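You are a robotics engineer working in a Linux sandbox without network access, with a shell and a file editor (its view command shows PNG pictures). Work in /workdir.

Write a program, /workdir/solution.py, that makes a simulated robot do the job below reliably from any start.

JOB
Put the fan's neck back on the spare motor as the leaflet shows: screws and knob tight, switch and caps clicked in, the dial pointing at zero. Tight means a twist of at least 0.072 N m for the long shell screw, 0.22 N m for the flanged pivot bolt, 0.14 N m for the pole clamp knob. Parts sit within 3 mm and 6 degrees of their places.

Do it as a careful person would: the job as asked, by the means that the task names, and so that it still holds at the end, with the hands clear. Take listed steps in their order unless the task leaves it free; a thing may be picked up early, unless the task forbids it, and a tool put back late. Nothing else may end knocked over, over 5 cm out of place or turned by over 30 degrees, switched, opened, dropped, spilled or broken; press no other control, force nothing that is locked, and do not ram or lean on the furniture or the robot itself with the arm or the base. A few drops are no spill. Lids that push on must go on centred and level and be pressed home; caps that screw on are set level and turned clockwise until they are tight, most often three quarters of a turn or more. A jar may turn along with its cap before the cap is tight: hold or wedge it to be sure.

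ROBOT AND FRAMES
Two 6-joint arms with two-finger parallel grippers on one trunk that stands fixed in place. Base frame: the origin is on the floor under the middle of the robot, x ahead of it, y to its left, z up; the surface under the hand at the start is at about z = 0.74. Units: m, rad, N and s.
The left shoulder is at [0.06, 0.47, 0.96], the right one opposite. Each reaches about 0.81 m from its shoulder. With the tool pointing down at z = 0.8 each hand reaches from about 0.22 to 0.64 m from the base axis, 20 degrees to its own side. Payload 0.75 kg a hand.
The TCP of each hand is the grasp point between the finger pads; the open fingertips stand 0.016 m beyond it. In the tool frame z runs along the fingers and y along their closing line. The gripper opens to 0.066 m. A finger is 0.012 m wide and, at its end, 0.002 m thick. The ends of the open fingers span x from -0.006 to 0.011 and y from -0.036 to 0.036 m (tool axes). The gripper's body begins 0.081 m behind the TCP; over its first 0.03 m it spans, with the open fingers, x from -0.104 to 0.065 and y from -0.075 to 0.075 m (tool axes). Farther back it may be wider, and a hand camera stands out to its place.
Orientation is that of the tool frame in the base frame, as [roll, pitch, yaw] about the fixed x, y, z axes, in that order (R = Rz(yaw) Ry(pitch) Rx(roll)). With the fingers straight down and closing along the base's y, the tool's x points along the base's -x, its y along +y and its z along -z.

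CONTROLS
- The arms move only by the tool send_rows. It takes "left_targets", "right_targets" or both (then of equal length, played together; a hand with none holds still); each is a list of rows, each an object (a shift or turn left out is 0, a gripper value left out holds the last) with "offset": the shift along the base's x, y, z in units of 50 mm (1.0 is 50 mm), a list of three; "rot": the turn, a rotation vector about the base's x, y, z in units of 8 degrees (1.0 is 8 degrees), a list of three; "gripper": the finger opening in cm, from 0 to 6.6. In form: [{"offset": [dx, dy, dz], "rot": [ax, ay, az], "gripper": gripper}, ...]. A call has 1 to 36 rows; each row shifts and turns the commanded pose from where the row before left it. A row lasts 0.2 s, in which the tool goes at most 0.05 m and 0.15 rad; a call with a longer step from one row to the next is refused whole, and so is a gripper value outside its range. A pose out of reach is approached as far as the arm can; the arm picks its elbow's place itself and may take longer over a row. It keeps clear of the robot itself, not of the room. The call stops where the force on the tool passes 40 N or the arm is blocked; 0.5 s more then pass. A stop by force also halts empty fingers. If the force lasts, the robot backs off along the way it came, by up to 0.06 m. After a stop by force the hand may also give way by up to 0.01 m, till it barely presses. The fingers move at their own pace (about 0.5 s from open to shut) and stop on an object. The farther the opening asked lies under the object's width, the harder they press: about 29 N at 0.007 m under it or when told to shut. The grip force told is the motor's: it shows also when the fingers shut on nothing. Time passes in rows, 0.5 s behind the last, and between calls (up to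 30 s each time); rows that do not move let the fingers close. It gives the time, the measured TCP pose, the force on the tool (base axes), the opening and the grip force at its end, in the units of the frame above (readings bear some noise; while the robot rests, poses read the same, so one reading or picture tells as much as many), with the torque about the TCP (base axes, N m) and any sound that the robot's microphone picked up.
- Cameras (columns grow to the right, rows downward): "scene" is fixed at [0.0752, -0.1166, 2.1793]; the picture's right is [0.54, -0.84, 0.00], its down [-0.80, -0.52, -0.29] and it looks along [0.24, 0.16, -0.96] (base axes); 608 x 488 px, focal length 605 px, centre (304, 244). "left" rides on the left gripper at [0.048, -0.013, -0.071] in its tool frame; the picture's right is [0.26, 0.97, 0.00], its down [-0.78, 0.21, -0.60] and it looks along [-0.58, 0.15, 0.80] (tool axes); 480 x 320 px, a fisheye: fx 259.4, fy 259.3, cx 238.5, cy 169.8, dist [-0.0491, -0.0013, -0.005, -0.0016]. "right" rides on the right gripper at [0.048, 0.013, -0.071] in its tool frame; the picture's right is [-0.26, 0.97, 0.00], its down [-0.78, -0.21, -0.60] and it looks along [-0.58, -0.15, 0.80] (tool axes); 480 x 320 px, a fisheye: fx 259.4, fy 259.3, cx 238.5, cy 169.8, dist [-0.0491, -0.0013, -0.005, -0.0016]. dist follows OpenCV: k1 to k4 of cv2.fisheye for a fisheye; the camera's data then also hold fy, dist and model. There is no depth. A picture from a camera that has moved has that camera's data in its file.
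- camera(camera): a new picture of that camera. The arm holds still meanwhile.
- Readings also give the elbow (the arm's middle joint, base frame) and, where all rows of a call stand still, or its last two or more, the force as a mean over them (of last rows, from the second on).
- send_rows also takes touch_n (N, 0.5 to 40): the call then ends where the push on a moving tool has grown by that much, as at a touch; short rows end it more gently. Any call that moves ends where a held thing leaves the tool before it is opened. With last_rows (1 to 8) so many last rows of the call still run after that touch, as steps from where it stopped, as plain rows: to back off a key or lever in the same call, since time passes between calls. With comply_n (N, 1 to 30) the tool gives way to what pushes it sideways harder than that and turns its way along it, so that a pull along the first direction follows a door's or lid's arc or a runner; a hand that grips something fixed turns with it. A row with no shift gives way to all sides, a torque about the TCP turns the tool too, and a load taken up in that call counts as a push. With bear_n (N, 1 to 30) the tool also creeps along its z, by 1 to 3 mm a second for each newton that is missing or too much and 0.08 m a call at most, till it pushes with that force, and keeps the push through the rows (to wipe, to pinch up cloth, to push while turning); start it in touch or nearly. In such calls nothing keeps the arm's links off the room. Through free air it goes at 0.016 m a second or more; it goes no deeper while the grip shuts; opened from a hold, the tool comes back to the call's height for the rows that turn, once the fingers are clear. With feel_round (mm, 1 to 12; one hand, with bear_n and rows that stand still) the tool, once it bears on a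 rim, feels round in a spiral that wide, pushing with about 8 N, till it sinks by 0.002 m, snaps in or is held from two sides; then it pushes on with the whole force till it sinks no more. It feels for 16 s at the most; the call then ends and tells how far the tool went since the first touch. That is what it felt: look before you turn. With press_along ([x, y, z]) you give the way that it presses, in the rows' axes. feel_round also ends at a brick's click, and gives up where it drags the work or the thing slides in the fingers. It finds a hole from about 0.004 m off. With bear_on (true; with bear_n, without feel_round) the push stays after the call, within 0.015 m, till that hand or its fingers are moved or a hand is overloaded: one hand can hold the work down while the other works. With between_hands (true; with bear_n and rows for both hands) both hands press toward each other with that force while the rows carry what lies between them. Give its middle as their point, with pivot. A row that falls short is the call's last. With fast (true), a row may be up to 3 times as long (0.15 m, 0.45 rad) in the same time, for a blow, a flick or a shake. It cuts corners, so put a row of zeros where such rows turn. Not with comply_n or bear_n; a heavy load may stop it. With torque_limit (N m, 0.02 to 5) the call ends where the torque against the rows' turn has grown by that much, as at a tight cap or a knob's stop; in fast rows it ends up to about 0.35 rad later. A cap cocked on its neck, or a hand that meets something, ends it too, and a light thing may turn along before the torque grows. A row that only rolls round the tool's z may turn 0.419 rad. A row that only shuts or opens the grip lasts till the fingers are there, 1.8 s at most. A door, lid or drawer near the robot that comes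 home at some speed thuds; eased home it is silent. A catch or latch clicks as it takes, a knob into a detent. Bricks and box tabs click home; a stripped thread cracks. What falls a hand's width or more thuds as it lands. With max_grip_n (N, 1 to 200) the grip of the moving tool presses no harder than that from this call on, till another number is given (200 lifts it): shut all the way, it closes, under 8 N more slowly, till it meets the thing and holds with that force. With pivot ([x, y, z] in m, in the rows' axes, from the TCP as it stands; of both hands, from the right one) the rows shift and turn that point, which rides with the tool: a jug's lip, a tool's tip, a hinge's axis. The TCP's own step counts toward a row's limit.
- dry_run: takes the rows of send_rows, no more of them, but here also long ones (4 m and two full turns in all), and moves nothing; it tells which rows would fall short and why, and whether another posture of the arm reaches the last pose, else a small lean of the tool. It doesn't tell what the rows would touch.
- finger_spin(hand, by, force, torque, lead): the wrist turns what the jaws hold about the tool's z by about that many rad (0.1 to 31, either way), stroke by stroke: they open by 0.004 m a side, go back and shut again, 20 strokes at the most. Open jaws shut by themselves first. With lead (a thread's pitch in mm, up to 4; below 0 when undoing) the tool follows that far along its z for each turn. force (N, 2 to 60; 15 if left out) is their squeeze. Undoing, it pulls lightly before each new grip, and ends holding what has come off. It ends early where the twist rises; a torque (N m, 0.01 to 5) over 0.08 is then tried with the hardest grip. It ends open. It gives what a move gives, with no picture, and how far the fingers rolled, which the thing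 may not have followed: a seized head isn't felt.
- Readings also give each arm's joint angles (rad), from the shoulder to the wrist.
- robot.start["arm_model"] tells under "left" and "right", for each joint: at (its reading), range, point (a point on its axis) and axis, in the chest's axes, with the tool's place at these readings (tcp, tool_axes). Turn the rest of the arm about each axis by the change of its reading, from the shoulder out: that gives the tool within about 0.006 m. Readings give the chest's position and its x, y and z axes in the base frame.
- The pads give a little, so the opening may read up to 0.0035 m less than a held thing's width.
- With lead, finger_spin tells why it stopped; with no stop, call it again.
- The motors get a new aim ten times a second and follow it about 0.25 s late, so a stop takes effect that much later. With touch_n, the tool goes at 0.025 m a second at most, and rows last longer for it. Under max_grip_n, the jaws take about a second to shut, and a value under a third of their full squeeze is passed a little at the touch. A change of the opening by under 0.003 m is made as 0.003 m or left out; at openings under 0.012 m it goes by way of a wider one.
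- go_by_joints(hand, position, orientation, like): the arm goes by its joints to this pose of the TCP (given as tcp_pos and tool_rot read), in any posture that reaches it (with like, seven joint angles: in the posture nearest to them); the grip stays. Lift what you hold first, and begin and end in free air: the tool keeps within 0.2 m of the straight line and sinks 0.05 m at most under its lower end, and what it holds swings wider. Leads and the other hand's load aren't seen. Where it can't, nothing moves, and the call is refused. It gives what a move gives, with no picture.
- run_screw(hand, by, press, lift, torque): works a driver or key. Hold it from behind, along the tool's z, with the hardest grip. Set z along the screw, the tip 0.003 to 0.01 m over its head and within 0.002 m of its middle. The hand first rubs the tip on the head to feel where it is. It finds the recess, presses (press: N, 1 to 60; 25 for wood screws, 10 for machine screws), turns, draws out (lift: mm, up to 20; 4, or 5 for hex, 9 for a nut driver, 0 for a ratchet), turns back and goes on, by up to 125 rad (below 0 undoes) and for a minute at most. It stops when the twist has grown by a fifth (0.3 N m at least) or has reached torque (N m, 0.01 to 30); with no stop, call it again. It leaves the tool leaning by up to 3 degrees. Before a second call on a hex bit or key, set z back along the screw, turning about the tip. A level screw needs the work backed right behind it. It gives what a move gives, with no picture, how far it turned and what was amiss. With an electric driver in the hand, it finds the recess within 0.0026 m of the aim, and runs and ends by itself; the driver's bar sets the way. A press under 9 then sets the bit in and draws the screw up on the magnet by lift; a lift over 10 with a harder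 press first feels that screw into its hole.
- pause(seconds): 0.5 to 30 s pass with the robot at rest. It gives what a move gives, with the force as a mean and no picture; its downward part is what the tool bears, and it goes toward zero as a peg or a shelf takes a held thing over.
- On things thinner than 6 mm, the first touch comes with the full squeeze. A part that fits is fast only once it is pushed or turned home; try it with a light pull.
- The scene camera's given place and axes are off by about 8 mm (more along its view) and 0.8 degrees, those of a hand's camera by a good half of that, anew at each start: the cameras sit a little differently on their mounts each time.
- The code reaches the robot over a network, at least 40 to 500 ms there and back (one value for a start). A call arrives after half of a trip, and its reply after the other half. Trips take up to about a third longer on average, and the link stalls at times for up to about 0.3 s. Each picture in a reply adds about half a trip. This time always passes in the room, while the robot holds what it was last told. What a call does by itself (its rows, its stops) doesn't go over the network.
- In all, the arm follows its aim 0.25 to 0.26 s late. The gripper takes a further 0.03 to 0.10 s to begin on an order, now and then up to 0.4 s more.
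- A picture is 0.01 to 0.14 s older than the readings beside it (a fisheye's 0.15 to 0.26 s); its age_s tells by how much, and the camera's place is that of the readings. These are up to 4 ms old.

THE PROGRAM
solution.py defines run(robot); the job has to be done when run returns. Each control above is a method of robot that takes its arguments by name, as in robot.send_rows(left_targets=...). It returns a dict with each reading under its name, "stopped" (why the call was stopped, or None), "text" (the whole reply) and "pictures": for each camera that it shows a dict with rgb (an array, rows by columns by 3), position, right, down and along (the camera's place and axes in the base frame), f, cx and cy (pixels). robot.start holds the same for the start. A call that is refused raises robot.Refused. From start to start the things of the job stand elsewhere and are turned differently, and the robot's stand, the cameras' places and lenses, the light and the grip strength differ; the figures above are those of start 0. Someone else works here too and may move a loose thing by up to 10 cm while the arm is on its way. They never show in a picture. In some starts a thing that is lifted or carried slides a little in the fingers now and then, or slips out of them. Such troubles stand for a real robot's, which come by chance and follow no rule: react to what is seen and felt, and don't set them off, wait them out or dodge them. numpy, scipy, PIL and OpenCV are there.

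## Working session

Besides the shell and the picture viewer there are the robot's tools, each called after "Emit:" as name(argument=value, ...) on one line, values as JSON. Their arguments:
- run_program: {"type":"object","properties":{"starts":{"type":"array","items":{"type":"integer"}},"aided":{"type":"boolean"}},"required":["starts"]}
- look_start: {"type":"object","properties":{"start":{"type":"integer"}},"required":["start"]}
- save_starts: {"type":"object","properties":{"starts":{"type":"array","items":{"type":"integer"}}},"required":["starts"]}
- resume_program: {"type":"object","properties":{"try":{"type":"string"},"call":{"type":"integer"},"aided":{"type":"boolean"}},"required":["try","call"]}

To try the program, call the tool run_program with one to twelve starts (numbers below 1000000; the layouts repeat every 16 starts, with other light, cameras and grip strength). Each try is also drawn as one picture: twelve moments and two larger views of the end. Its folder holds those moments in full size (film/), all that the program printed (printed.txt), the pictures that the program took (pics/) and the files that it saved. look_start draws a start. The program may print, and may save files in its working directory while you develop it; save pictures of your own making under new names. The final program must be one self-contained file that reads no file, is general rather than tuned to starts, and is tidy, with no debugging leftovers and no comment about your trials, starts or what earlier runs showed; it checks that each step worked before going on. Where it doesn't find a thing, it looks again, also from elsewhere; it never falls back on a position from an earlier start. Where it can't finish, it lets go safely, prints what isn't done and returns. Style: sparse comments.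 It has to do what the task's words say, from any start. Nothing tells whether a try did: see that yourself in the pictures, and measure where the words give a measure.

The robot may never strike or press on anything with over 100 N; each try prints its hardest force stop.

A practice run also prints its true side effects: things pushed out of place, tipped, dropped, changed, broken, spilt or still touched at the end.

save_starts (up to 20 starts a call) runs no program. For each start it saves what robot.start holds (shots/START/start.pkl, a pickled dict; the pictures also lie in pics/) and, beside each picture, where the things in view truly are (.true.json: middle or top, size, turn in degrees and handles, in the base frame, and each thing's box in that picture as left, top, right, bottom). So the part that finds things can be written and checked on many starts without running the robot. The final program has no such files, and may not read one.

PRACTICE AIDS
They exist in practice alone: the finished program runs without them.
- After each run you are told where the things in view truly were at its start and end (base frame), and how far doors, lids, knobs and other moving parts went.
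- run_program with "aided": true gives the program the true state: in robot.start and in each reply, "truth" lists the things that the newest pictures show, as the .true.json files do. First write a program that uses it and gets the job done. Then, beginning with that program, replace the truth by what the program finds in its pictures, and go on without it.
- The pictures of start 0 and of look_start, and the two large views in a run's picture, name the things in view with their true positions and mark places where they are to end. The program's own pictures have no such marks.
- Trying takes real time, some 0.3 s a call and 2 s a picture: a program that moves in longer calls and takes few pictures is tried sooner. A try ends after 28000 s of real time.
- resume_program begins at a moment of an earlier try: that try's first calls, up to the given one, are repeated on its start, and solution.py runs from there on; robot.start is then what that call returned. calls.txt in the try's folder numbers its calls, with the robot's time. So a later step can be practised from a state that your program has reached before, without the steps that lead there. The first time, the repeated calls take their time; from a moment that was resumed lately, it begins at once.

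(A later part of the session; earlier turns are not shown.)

```bash
cd /workdir; cat src/f_room.py; cat src/g_hands.py
```

```text
# ---------------------------------------------------------------- finding a way

FAR = 40 * MM
# The joints' way straight up from a place.
RISE = np.array([0, -1, 0, 0, 1, 0])


def lattice(low, high, step):
    """Points on the table, rows along x and columns along y."""
    x, y = np.meshgrid(np.arange(low[0], high[0], step), np.arange(low[1], high[1], step), indexing="ij")
    return np.stack([x, y, np.full(x.shape, TABLE)], -1)


Take = collections.namedtuple("Take", "cost arm grip tool opening", defaults=[None] * 4)


class Room:
    """What stands where, and which moves keep clear of it."""

    def __init__(self, robot):
        self.robot = robot
        self.arms = [Arm(robot, "left"), Arm(robot, "right")]
        fixtures = cradle_shape() + stands_shape()
        self.wood = fixtures + Shape([box(*TOP, (-20, 0))])
        self.bench = Thing(fixtures + motor_shape() + surroundings_shape())
        self.leaflet = Thing(leaflet_shape())
        self.trunk = Thing(Shape([box((-150, 182), 1260, (700, 832))]), np.eye(4))
        self.parts = make_parts()
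        self.driver = Part("screwdriver", driver_shape(), 4, BLACK, pinch(109, 27), (87,))
        self.hand, self.wobble, self.busy = hand_shape(), wobble_shape(), self.arms[0]
        self.random = np.random.default_rng(0)

    def things(self, *but):
        """All that stands round the busy hand, among it the other hand if that holds something out."""
        but += (self.busy.held,)
        known = (self.bench, self.leaflet, self.trunk, self.driver, *self.parts.values())
        found = [(self.wobble if p is self.driver else p.shape, p.T) for p in known if p.T is not None and p not in but]
        return found + [(self.hand, arm.tool) for arm in self.arms if arm.held is not None and arm is not self.busy]

    def free_arms(self):
        return [arm for arm in self.arms if arm.held is None]

    def distance(self, points, things, limit=FAR):
        """From points to the nearest of the things, up to a limit."""
        flat = points.reshape(-1, 3)
        out = np.full(len(flat), limit)
        for shape, T in things:
            ids = np.flatnonzero(((flat - apply(T, shape.middle)) ** 2).sum(1) < (shape.radius + limit) ** 2)
            local = apply(inv(T), flat[ids])
            close = (local.max(0, initial=-9) > shape.lows - limit) & (local.min(0, initial=9) < shape.highs + limit)
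            for i in np.flatnonzero(close.all(1)):
                near = ((local > shape.lows[i] - limit) & (local < shape.highs[i] + limit)).all(1)
                if near.any():
                    out[ids[near]] = np.minimum(out[ids[near]], shape.solids[i].distance(local[near]))
        return out.reshape(points.shape[:-1])

    def clearance(self, arm, q, opening, things, load=None, enough=10 * MM):
        """The least room to spare around the hand, the forearm and a load, for a stack of joint values."""
        elbow, wrist, tool = (arm.base(arm.errors) @ T for T in arm.chain(q + arm.errors[6:12]))
        local = HAND[:, :3] + HAND[:, 3:4] * EY * (np.zeros(len(q)) + opening)[:, None, None]
        local[..., 1] *= -np.sign(arm.shoulder[1])
        needs = HAND[:, 4]
        if load is not None:
            local, needs = np.concatenate([local, np.tile(load, (len(q), 1, 1))], 1), np.r_[needs, np.zeros(len(load))]
        points = local @ tool[:, :3, :3].transpose(0, 2, 1) + tool[:, None, :3, 3]
        forearm = wrist[:, None, :3, 3] + np.linspace(0, 0.7, 7)[:, None] * (elbow - wrist)[:, None, :3, 3]
        points, needs = np.concatenate([points, forearm], 1), np.r_[needs, np.linspace(41, 52, 7) * MM]
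        spare = np.minimum((points[..., 2] - TABLE - needs + 4 * np.maximum(points[..., 2] - TABLE - needs, 0)).min(1), enough)
        for group in (needs < 11 * MM, needs >= 11 * MM):
            gaps = self.distance(points[:, group], things, needs[group].max() + enough) - needs[group]
            spare = np.minimum(spare, gaps.min(1))
        return spare

    def effort(self, arm, tools, openings, things, sloping=14, least=0.0):
        """A cost for each tool pose; infinite where the hand can't come down to it or its jaws slope too much."""
        cost = np.full(len(tools), np.inf)
        tilt, slope = np.arccos(np.clip(-tools[:, 2, 2], -1, 1)) / DEG, np.abs(tools[:, 2, 1]) / (sloping * DEG)
        ids = np.flatnonzero((tilt < 63) & (slope < 1))
        q, above = arm.joints(tools[ids]), arm.joints(lifted(tools[ids], 35 * MM))
        stretch = np.maximum(arm.stretch(q), arm.stretch(above))
        cost[ids] = ((tilt[ids] / 32) ** 2 + 5 * slope[ids] ** 2 + 0.03 * q[:, 5] ** 2 + np.exp((0.2 - q[:, 4]) / 0.12)
                     + 2 * np.exp((stretch - REACH) / (8 * MM)))
        ok = arm.allows(q) & arm.allows(above) & (np.abs(q[:, 5]) < 2.9) & (stretch < REACH - 3 * MM)
        for joints, weight in ((q, 0.6), (above, 0.4)):
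            if ok.any():
                spare = self.clearance(arm, joints[ok], (np.zeros(len(tools)) + openings)[ids[ok]], things, enough=5 * MM)
                cost[ids[ok]] += weight * (1 - spare / (5 * MM)) ** 2 + np.minimum(spare / MM, 0) ** 2
                ok[ok] = spare >= least
        cost[ids[~ok]] = np.inf
        return cost

    def grip_costs(self, part, poses, things, seated=False):
        """For each arm and each of a part's grips the least cost over equivalent poses, and the tool pose that has it."""
        tools, openings = np.concatenate(poses[:, None] @ part.grips), np.tile(part.widths, len(poses)) + (4 if seated else 9) * MM
        cost = np.array([self.effort(arm, tools, openings, things) for arm in self.arms]) + part.misgivings(tools)
        if seated and part.slender:
            cost += [arm.unsteadiness(arm.joints(tools)) for arm in self.arms]
        cost = cost.reshape(2, len(poses), -1)
        return cost.min(1) + part.dislikes / 2, tools[cost.argmin(1) * len(part.grips) + range(len(part.grips))]

    def snatch_costs(self, arm, part, pads, grips, changes, things):
        """Costs, tool poses and openings for grips that are skewed, sloped, pitched and shifted by shares of what they bear."""
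        skews, slopes, widths = changes[:, 0] * part.askews[grips] * DEG, changes[:, 1] * 30 * DEG, part.widths[grips]
        headings, aslant = np.arctan2(pads[:, 1, 1], pads[:, 0, 1]), np.arccos(np.cos(skews) * np.cos(slopes))
        tools = spun(2, headings + skews) @ spun(1, slopes) @ spun(2, -headings) @ pads @ spun(1, changes[:, 2] * 6 * DEG)
        tools[:, :3, 3] = pads[:, :3, 3] + (tools[:, :3, 0] * changes[:, 3:4] + tools[:, :3, 2] * changes[:, 4:]) * widths[:, None] / 4
        tools, openings = tools @ pose(-PAD), np.minimum((widths + 14 * MM * np.sin(aslant)) / np.cos(aslant) + 7 * MM, WIDEST)
        cost = self.effort(arm, tools, openings, [*things, (part.shape, part.T)], 32, -15 * MM)
        ok = np.isfinite(cost)
        cost += part.dislikes[grips] + part.misgivings(tools) + (skews / 0.45) ** 2 + 2 * (changes[:, 3:] ** 2).sum(1)
        cost[ok] += (5 * MM / part.bite(tools[ok], widths[ok])) ** 2
        ok = cost < cost.min() + 5
        if ok.any():
            cost[ok] += np.minimum((self.clearance(arm, arm.joints(tools[ok]), widths[ok], things, enough=1 * MM) / MM - 1) ** 2, 5)
        return cost, tools, openings

    def snatch(self, part, things, rounds=9, arms=None):
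        """The cheapest way found to take a part, be it askew or off its middle, which will do for moving it to a better place."""
        pads, best = (part.T @ part.turns)[:, None] @ part.grips @ pose(PAD), Take(25)
        upright = np.argwhere((pads[..., 2, 2] < -0.4) & (np.abs(pads[..., 2, 1]) < 0.14 + np.abs(pads[..., 2, 1]).min(0)))
        for arm in sorted(arms or self.free_arms(), key=lambda arm: norm(arm.shoulder - part.T[:3, 3])) if len(upright) else ():
            picks, changes = upright[:0], np.zeros((0, 5))
            for tries in range(rounds):
                if best.cost < 1.5 + 0.4 * tries:
                    break
                varied = np.repeat(changes, 20, 0) + self.random.normal(0, 0.12, (20 * len(changes), 5))
                picks = np.vstack([np.repeat(picks, 20, 0), self.random.choice(upright, 1500 if len(picks) or not tries else 20000)])
                changes = np.vstack([np.clip(varied, -1, 1), self.random.uniform(-1, 1, (len(picks) - len(varied), 5)) ** (1 if tries else 3)])
                cost, tools, openings = self.snatch_costs(arm, part, pads[tuple(picks.T)], picks[:, 1], changes, things)
                if cost.min() < best.cost:
                    best = Take(cost.min(), arm, *(values[cost.argmin()] for values in (picks[:, 1], tools, openings)))
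                kept = cost.argsort()[:min(np.isfinite(cost).sum(), 25)]
                picks, changes = picks[kept], changes[kept]
        return best if best.arm else Take(np.inf)

    def stops(self, part, seats, things, sides=(0, 0.07, -0.07, 0.22, -0.2)):
        """Ways to set a part down at roomy places: the equivalent poses, their grips' costs, and the cost from there to a seat."""
        front = apply(self.bench.T, EX * TOP[0][0] * MM)[0]
        points = lattice((max(front + 0.05, 0.26), -0.36), (0.48, 0.55), 0.01).reshape(-1, 3)
        room = self.distance(points + np.array([3, 60])[:, None, None] * MM * EZ, things, part.shape.radius + 32 * MM).min(0)
        stays = [(stay, 5 * abs(stay[2, 2] - part.resting(stay)[2, 2])) for stay in part.stays]
        if not any(part.same_side_up(part.T, stay) for stay in part.stays):
            stays.append((part.resting(part.T), 2))
        stops, dislikes = [], []
        for side in sides:
            spot = points[(5 * room - np.hypot(points[:, 0] - 0.32, points[:, 1] - side)).argmax()]
            room = room - (np.linalg.norm(points - spot, axis=1) < 0.045)
            for stay, dislike in stays:
                for yaw in np.arange(0, 360 / (part.fold if abs(stay[2, 2]) > 0.99 else 1), 45):
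                    T = turn(EZ, yaw) @ stay
                    stops.append(pose(spot - apply(T, part.shape.middle) * [1, 1, 0]) @ T @ part.turns)
                    dislikes.append(1 + dislike)
        there = np.array([self.grip_costs(part, poses, things)[0] for poses in stops])
        onward = self.grip_costs(part, seats, self.things(part), seated=True)[0]
        for _ in range(3):
            remaining = (there + onward).min((1, 2)) + dislikes
            onward = np.minimum(onward, (there + remaining[:, None, None]).min(0))
        return np.array(stops), there, remaining

    def route(self, part, seats):
        """How to take a part on its cheapest way to a seat, and the stops if it has to be set down between."""
        things, stops = self.things(part), None
        first, tools = self.grip_costs(part, part.T @ part.turns, things)
        total = first + self.grip_costs(part, seats, things, seated=True)[0]
        if total.min() > 1.5:
            stops = _, there, remaining = self.stops(part, seats, things)
            via = first + (there + remaining[:, None, None]).min(0)
            moved = remaining[[part.same_side_up(part.T, T) for T in stops[0][:, 0]]].min() + 2
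            if moved < min(via.min(), total.min()):
                take = self.snatch(part, things)
                if take.cost + moved < min(via.min(), total.min()):
                    return take, stops
            total, stops = (via, stops) if via.min() < total.min() else (total, None)
        side, grip = np.unravel_index(total.argmin(), total.shape)
        return Take(first[side, grip] if np.isfinite(total.min()) else np.inf, self.arms[side], grip,
                    tools[side, grip], part.widths[grip] + 7 * MM), stops

    def way(self, arm, goal, width):
        """A path to joint values over and round whatever stands between."""
        load, things = arm.load, self.things()
        ends = self.clearance(arm, np.array([arm.q, goal]), width, things, load, 25 * MM)
        ways = []
        for swing, rise in itertools.product((0, 0.3, -0.3), (0, 0.06, 0.12, 0.2, 0.3, 0.45, 0.6)):
            stops = [arm.q, *(np.clip(q + rise * (RISE + swing * np.eye(6)[0]), *arm.limits) for q in (arm.q, goal) if rise), goal]
            path = sum((arm.paced(a, b) for a, b in zip(stops, stops[1:])), [])
            fine = np.vstack([np.linspace(a, b, 2, endpoint=False) for a, b in zip([arm.q, *path], path)])
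            gone = np.r_[0, np.cumsum(np.abs(np.diff(fine, axis=0)) @ [0.5, 0.5, 0.35, 0.2, 0.2, 0.1])]
            wanted = np.minimum(np.minimum(ends[0] + gone / 5, ends[1] + (gone[-1] - gone) / 5), 25 * MM) - 3 * MM
            spare = self.clearance(arm, fine, width, things, load, 25 * MM)
            if spare.min() > min(ends.min(), 0) - 3 * MM:
                if (spare > wanted).all():
                    return path
                ways.append(((spare - wanted / 2).min() + spare.min(), path))
        if not ways:
            raise Trouble("there is no clear way")
        return max(ways, key=lambda way: way[0])[1]

    def travel(self, arm, goal, opening=None):
        self.busy = arm
        if opening is not None and opening < arm.width - 8 * MM:
            arm.grip(opening)
        arm.follow(self.way(arm, goal, max(arm.width, opening or 0)), opening, free=False)
        arm.nudge(np.zeros(6))


# ---------------------------------------------------------------- taking and setting down

EMPTY = 0.2 * MM


def peck(misses):
    """How far aside to aim after so many misses."""
    return turn(EZ, 137.5 * misses)[:3, 0] * 0.6 * MM * max(misses % 16 - 2, 0) ** 0.5


def shank_merits(picture, poses):
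    """How well a screw's shank lies on edges and ends where they end, for a stack of its poses in the camera's frame."""
    tip, axis = poses[:, None, :3, 3], poses[:, None, :3, 2]
    across, arc = unit(np.cross(tip, axis)) * 2.4 * MM, np.linspace(0, np.pi, 12)[:, None]
    shank, strengths, lengths = tip + axis * np.linspace(0, 34, 40)[:, None] * MM, [], []
    for points in (shank + across, shank - across, tip + across * np.cos(arc) + np.cross(across, axis) * np.sin(arc)):
        uv = picture.project(points)
        steps = np.diff(uv, axis=1)
        strengths.append(sum(picture.support(uv[:, 1:] - steps / 2, steps[..., ::-1] * [1, -1], blur) / 255 for blur in (0, 1)))
        lengths.append(np.linalg.norm(steps, axis=-1))
    usual = (strengths[0] + strengths[1])[:, 15:].mean(1).max() / 2 + 1e-3
    return sum(weight * ((strength / usual - 0.45) * length).sum(1) for strength, length, weight in zip(strengths, lengths, (1, 1, 2)))


class Hands(Room):
    """Looks, takes parts and sets them down."""

    def parked(self, arm):
        return arm.nominal_joints(pose([0.3, arm.shoulder[1], TABLE + 0.27]) @ DOWN)

    def go(self, arm, T, opening=None):
        for other in self.arms:
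            if other is not arm and other.held is None:
                self.park(other)
        q = arm.joints(T)
        if not arm.allows(q):
            raise Trouble("that lies out of reach")
        self.travel(arm, q, opening)

    def is_parked(self, arm):
        return np.abs(arm.q - self.parked(arm))[:3].max() < 0.1

    def park(self, arm):
        if not self.is_parked(arm):
            self.travel(arm, np.r_[self.parked(arm)[:5], np.clip(arm.q[5], -0.5, 0.5)])

    def sight_bench(self, picture):
        arm = picture.arm
        arm.place(picture)
        search = WIDE_SEARCH if len(arm.sightings) < 10 else {}
        return arm.learn(picture, self.bench.T, arm.compare(picture, self.bench.shape, self.bench.T, self.things(self.bench), **search))

    def look(self, arm):
        picture = arm.picture()
        if arm.held is not None:
            picture.blockers.append((arm.held.shape, inv(arm.eye(None)) @ arm.grasp))
        self.sight_bench(picture)
        return picture

    def refine(self, part, pictures, mm, degrees, blurs=(2, 1)):
        fit = Fit(part.shape, part.T, part.doubt(part.T, mm, degrees, rolled=10), pictures, self.things(part), blurs)
        fit.score /= part.clarity
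        note("refine", part, pictures, fit)
        if fit.count > 20 and fit.score > 0.25:
            part.T = fit.T
        return fit

    def check_grasp(self, arm, picture, *guesses):
        """Measures how the held part sits in the fingers. It may have slid there, a big part farther than a small one."""
        def fitted(grasp, blurs, mm, degrees):
            return Fit(part.shape, tool @ grasp, part.doubt(grasp, mm, degrees, PAD), [picture], self.things(), blurs)

        def merit(fit):
            between_pads = part.shape.distance(apply(inv(fit.T) @ tool, pads)).min(1).max() < 1.5 * MM
            return (fit.score - 0.1) * min(fit.count, 1.2 * usual) ** 0.5 * between_pads

        part, tool, slide = arm.held, arm.true(picture.q), min(arm.width / (10 * MM), 2.5)
        pads = np.array([HAND[:18:2, :3] + EY * side * arm.width / 2 for side in (1, -1)])
        picture.blockers.pop()
        fit = fitted(arm.grasp, (2, 1), (0.3 * slide + 0.1, 0.25, 0.3 * slide + 0.1), (1.2, 2.5, 1.5))
        usual = max(fit.count, 40)
        far = [shift(z=z * slide) @ about(PAD, EY * a * DEG) @ arm.grasp for z, a in ((-2.4, 0), (2.4, 0), (4.8, 0), (0, -18), (0, 18))]
        for grasps, odds in () if part.slender else (((arm.grasp, *guesses), 1.2), (far, 1.4)):
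            slid = max((fitted(grasp, (3, 2, 1), (slide - 0.3, 0.3, slide - 0.3), (1.7 * slide, 10, 2.5)) for grasp in grasps), key=merit)
            if merit(slid) > odds * merit(fit) + 0.5:
                fit = slid
        note("grasp", part, [picture], fit, tool @ arm.grasp)
        if fit.count > 15 and fit.score > 0.2:
            arm.grasp = inv(tool) @ fit.T
        elif arm.width < EMPTY:
            raise Trouble(f"the {part.name} isn't in the fingers")
        picture.blockers.append((part.shape, inv(arm.eye(None)) @ arm.grasp))

    def check_screw(self, arm):
        """Measures how a held screw hangs, from either side of where the hand is, since the hole below would pass for its tip."""
        part, here, pictures = arm.held, arm.tool, []
        for side in (1, -1):
            arm.glide(here @ shift(y=13 * side), rest=1)
            pictures.append(self.look(arm))
        pitches, yaws = (a.ravel() * DEG for a in np.meshgrid(np.arange(-40, 40.1, 0.5), np.arange(-4, 4.1, 0.4)))
        grasps = pose(PAD) @ spun(0, yaws) @ spun(1, pitches) @ pose(-PAD) @ arm.grasp
        merits = sum(shank_merits(picture, inv(arm.eye(None)) @ grasps) for picture in pictures)
        grasp = grasps[(merits - 2 * np.log1p((pitches / (5 * DEG)) ** 2)).argmax()]
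        riding = [copy.copy(picture) for picture in pictures]
        for picture in riding:
            picture.T, picture.blockers = arm.eye(arm.q), picture.blockers[:2]
        fit = Fit(part.shape, arm.tool @ grasp, part.doubt(grasp, 0.3, (0.5, 0.7, 1.5), PAD), riding, [], (), (2, 1.5))
        note("grasp", part, riding, fit, arm.tool @ arm.grasp, "merit %.0f" % merits.max())
        arm.grasp = inv(arm.tool) @ fit.T
        return pictures

    def seat_of(self, key):
        seat = SEATS[key]
        return self.parts.get(seat.base, self.bench).T @ seat.T

    def check_seat(self, arm, key):
        """Measures afresh what the hand holds and the shell that bears a part's seat."""
        if arm.held is not None and arm.held.slender:
            pictures = self.check_screw(arm)
        else:
            pictures = [self.look(arm)]
            if arm.held is not None:
                self.check_grasp(arm, *pictures)
        if SEATS[key].base:
            shell, level = self.parts[SEATS[key].base], self.seat_of(SEATS[key].base)
            shell.T = level @ exp(log(inv(level) @ shell.T) * [1, 1, 0.5, 0.5, 0.5, 1])
            self.refine(shell, pictures, (0.4, 0.7, 0.2), 0.3)
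        return pictures

    def hover(self, arm, T, opening, least=25 * MM):
        """The lowest pose over T from which the hand can travel; where straight up lies out of reach, the shoulder alone lifts it."""
        heights = least + np.arange(0, 60, 5) * MM
        q = arm.joints(np.array([lifted(T, height) for height in heights]))
        q = np.where(arm.allows(q)[:, None], q, arm.joints(T) - np.outer(heights / REACH, np.eye(6)[1]))
        above = arm.true(q[self.clearance(arm, q, opening, self.things(), arm.load, 18 * MM).argmax()])
        return above if apply(T, PAD)[2] > TABLE + 62 * MM or self.in_hole(arm, T) else self.aslant(arm, T, opening, above)

    def in_hole(self, arm, T, depth=3 * MM):
        return arm.held is not None and self.distance(apply(T, arm.load), [(self.bench.shape, self.bench.T)]).min() < -depth

    def aslant(self, arm, T, opening, above):
        """Where something overhangs the way from T to a pose above and on upward, the end of a better way."""
        def spare(end):
            q = arm.joints(np.array([between(T, end, share) for share in np.linspace(0, 1, 21)]))
            reached, q = arm.allows(q[-1]), np.vstack([q, q[-1] + np.linspace(0.02, 0.12, 6)[:, None] * RISE])
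            return self.clearance(arm, q, opening, self.things(), arm.load, 18 * MM) - (arm.stretch(q) > REACH) - ~reached

        def worth(end):
            room = spare(end)
            return np.minimum(room - 5 * MM, 0).sum() + room[20:].min() / 2 - norm((end - T)[:3, 3]) / 30

        room = spare(above)
        if (room > np.minimum(np.maximum.accumulate(room), np.repeat([4, 10], [21, 6]) * MM) - 1 * MM).all():
            return above
        ways = itertools.product((30, 45, 65), (25, 45, 70), range(0, 360, 30))
        return max([above, *(pose(turn(EZ, yaw)[:3, :3] @ [aside, 0, up] * MM) @ T for up, aside, yaw in ways)], key=worth)

    def stance(self, point, tip=TIP, hover=30 * MM, arms=None, roll=0.0):
        """The arm and the pose with which a tip of the tool reaches a point most upright."""
        aslant = pose(R=rot(np.cross(unit(tip + EZ * self.busy.links[2]), EZ))) @ pose(-tip)
        for lean in np.arange(0, 30, 0.5):
            for arm in sorted(arms or self.arms, key=lambda arm: norm(point - arm.shoulder)):
                T = pose(point) @ turn(EZ, heading(point - arm.shoulder)) @ turn(EY, -lean) @ DOWN @ spun(2, roll) @ aslant
                if arm.stretch(arm.joints(lifted(T, hover))) < REACH - 3 * MM:
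                    return arm, T
        raise Trouble("that lies out of reach")

    def roomiest(self, arm, T, least, most, things, enough=2 * MM):
        """The widest opening for which the fingers have room."""
        openings = np.minimum(np.linspace(most, least, 7), WIDEST)
        return openings[self.clearance(arm, np.tile(arm.joints(T), (7, 1)), openings, things, enough=enough).round(4).argmax()]

    def come_down(self, arm, T, above, point=PAD, opening=None, within=0.45 * MM):
        """Stops a height over T, from where a dip takes a point of the tool to its place."""
        q = arm.joints(T)
        before = arm.true(q + np.eye(6)[1] * above / arm.jacobian(q, point)[2, 1])
        if arm.height(before) > 12 * MM:
            arm.glide(lifted(before, 8 * MM), 12 * MM, opening=opening)
        if opening is not None or norm(apply(before - arm.tool, point)) > 2.5 * MM:
            arm.glide(before, 3 * MM, opening=opening)
        arm.settle(T, point, within)
        note("settled", arm, T, point)

    def edge_in(self, arm, T, opening, things):
        """Where the way down to T is narrow, goes most of it in small, exact steps."""
        way = np.array([between(arm.tool, T, share) for share in np.linspace(0, 1, 4 + int(arm.height(T) / (6 * MM)))])[1:-2]
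        narrow = self.clearance(arm, arm.joints(way), opening, things) < 2 * MM
        for step in way[max(narrow.argmax() - 1, 0):] if narrow.any() else ():
            arm.glide(step, 12 * MM, opening=opening)
            arm.trim(step)
            note("gripped", arm, step, PAD)
            if arm.height(step) > 4 * MM:
                raise Trouble("something is in the hand's way")

    def take(self, part, take):
        """Measures a loose part from close by and picks it up."""
        arm, before, width = take.arm, part.T, part.widths[take.grip]
        above = self.hover(arm, lifted(take.tool, 10 * MM), min(take.opening + 4 * MM, WIDEST), 20 * MM)
        self.go(arm, above, self.roomiest(arm, above, take.opening, WIDEST, self.things(), 15 * MM))
        if self.refine(part, [self.look(arm)], (1.5, 1.5, 0.5), (0.7, 0.7, 3)).score < 0.19:
            raise Trouble(f"the {part.name} isn't where it was")
        T = part.T @ inv(before) @ take.tool
        if 4 < part.fold < ROUND or not arm.allows(arm.joints(T)):
            T = pose(apply(T, PAD) - apply(take.tool, PAD)) @ take.tool
        opening = self.roomiest(arm, T, take.opening - 2 * MM, take.opening + 9 * MM, self.things(part))
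        part.fumbles.append(T)
        self.edge_in(arm, T, opening, self.things(part))
        self.come_down(arm, T, 5 * MM, opening=opening, within=0.7 * MM)
        arm.dip(T)
        arm.grip(0)
        note("gripped", arm, T, PAD)
        if arm.width < 0.5 * width - 4 * MM or arm.width > take.opening:
            raise Trouble(f"the {part.name} isn't in the fingers")
        lying = inv(arm.tool) @ part.T
        grip = max(part.turns @ part.grips[take.grip], key=lambda grip: np.trace(lying @ grip))
        arm.held, arm.grasp, arm.span = part, pose((apply(lying @ grip, PAD) - PAD) * [1, 0, 1]) @ inv(grip), arm.width
        if self.in_hole(arm, arm.tool):
            arm.draw_out(18 * MM, 3 * MM)
        arm.glide(self.hover(arm, lifted(T, arm.height(T)), width, 30 * MM - arm.height(T)), 10 * MM, rest=1)
        self.check_grasp(arm, self.look(arm), lying)
        part.fumbles.clear()

    def placing(self, arm, poses, lead, costs=0, leans=(2, 4, 6)):
        """The handiest of some poses for the held part, or None. At need it leans about its point `lead`, as if turned in the fingers."""
        for lean, rise in ((0, 1), (0, 4), *((lean, 4) for lean in leans)):
            tools = np.concatenate([poses @ inv(arm.grasp) @ about(apply(arm.grasp, lead), EY * way * lean * DEG) for way in (1, -1)])
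            cost = self.effort(arm, lifted(tools, rise * MM), arm.width + 4 * MM, self.things(), 35).reshape(2, -1) + costs
            if np.isfinite(cost).any():
                return tools[(cost.ravel() + 0.05 * np.abs(arm.joints(tools)[:, 5] - arm.q[5])).argmin()] @ arm.grasp
        return None

    def sink(self, arm, depth, point=PAD, pace=4 * MM):
        """Lowers the tool straight by a depth, or till it bears."""
        T = lifted(arm.tool, -depth)
        for _ in range(20):
            left = arm.height(T)
            if left < 4 * MM or arm.bears():
                break
            arm.glide(lifted(T, max(left - pace, 2 * MM)), 2 * MM, free=False)
            note("sink", arm, T, PAD)
        return arm.dip(T, point, 2)

    def press(self, arm, force, point):
        """Bears straight down through a point of the tool till a click or a force, then eases off."""
        aim = arm.aim
        with contextlib.suppress(Trouble):
            for _ in range(8):
                missing = force - arm.force[2]
                if missing < 1.5 or arm.clicked:
                    break
                arm.play([arm.aim - arm.jacobian(arm.q, point)[2] * min(0.8 * missing, 10) / STIFFNESS])
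                note("press", arm, arm.tool, PAD)
            arm.play([aim])

    def unsnag(self, arm):
        """Moves a hand that keeps being stopped at one place a little aside, to where it has the most room."""
        if sum(norm(place - arm.tool[:3, 3]) < 15 * MM for place in arm.snags) > 1:
            poses = np.array([shift(x, y) @ arm.tool for x, y in self.random.normal(0, 8, (16, 2))])
            q = arm.joints(poses)
            arm.glide(poses[(self.clearance(arm, q, arm.width, self.things()) - ~arm.allows(q)).argmax()], 3 * MM)

    def withdraw(self, arm):
        """Stops bearing, opens the jaws a little, lifts them clear and opens them as far as there is room."""
        if arm.bears():
            arm.nudge(np.zeros(6), relax=True)
        T, things = arm.tool, self.things()
        if arm.held is not None:
            arm.held.T, arm.held = T @ arm.grasp, None
        with contextlib.suppress(Trouble):
            arm.grip(self.roomiest(arm, T, arm.width + 6 * MM, arm.width + 14 * MM, things))
        above = self.hover(arm, T, WIDEST, 25 * MM)
        arm.glide(above, 8 * MM)
        arm.grip(self.roomiest(arm, above, arm.width, WIDEST, self.things(), 10 * MM))

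    def set_down(self, arm, stops):
        """Sets the held part down at the best of the stops, and makes sure of how it lies."""
        part, (poses, _, remaining) = arm.held, stops
        costs = np.repeat(np.minimum(remaining, 30), part.fold)
        goal = self.placing(arm, np.concatenate(poses), part.shape.middle, costs, (4, 8, 15, 25, 40, 60))
        T = self.stance(poses[0, 0, :3, 3], arms=[arm])[1] if goal is None else goal @ inv(arm.grasp)
        jaws = HAND[:, :3] + HAND[:, 3:4] * EY * arm.width
        T = lifted(T, TABLE - min(apply(T @ arm.grasp, part.points)[:, 2].min(), apply(T, jaws)[:, 2].min()))
        self.go(arm, self.hover(arm, T, arm.width))
        self.come_down(arm, T, 5 * MM, within=3 * MM)
        arm.dip(lifted(T, -1 * MM), ticks=2)
        self.withdraw(arm)
        part.T = part.settled(part.T, TABLE)
        if self.refine(part, [self.look(arm)], (2, 2, 0.1), (0.1, 0.1, 5)).score < 0.25:
            self.regain(part)
```

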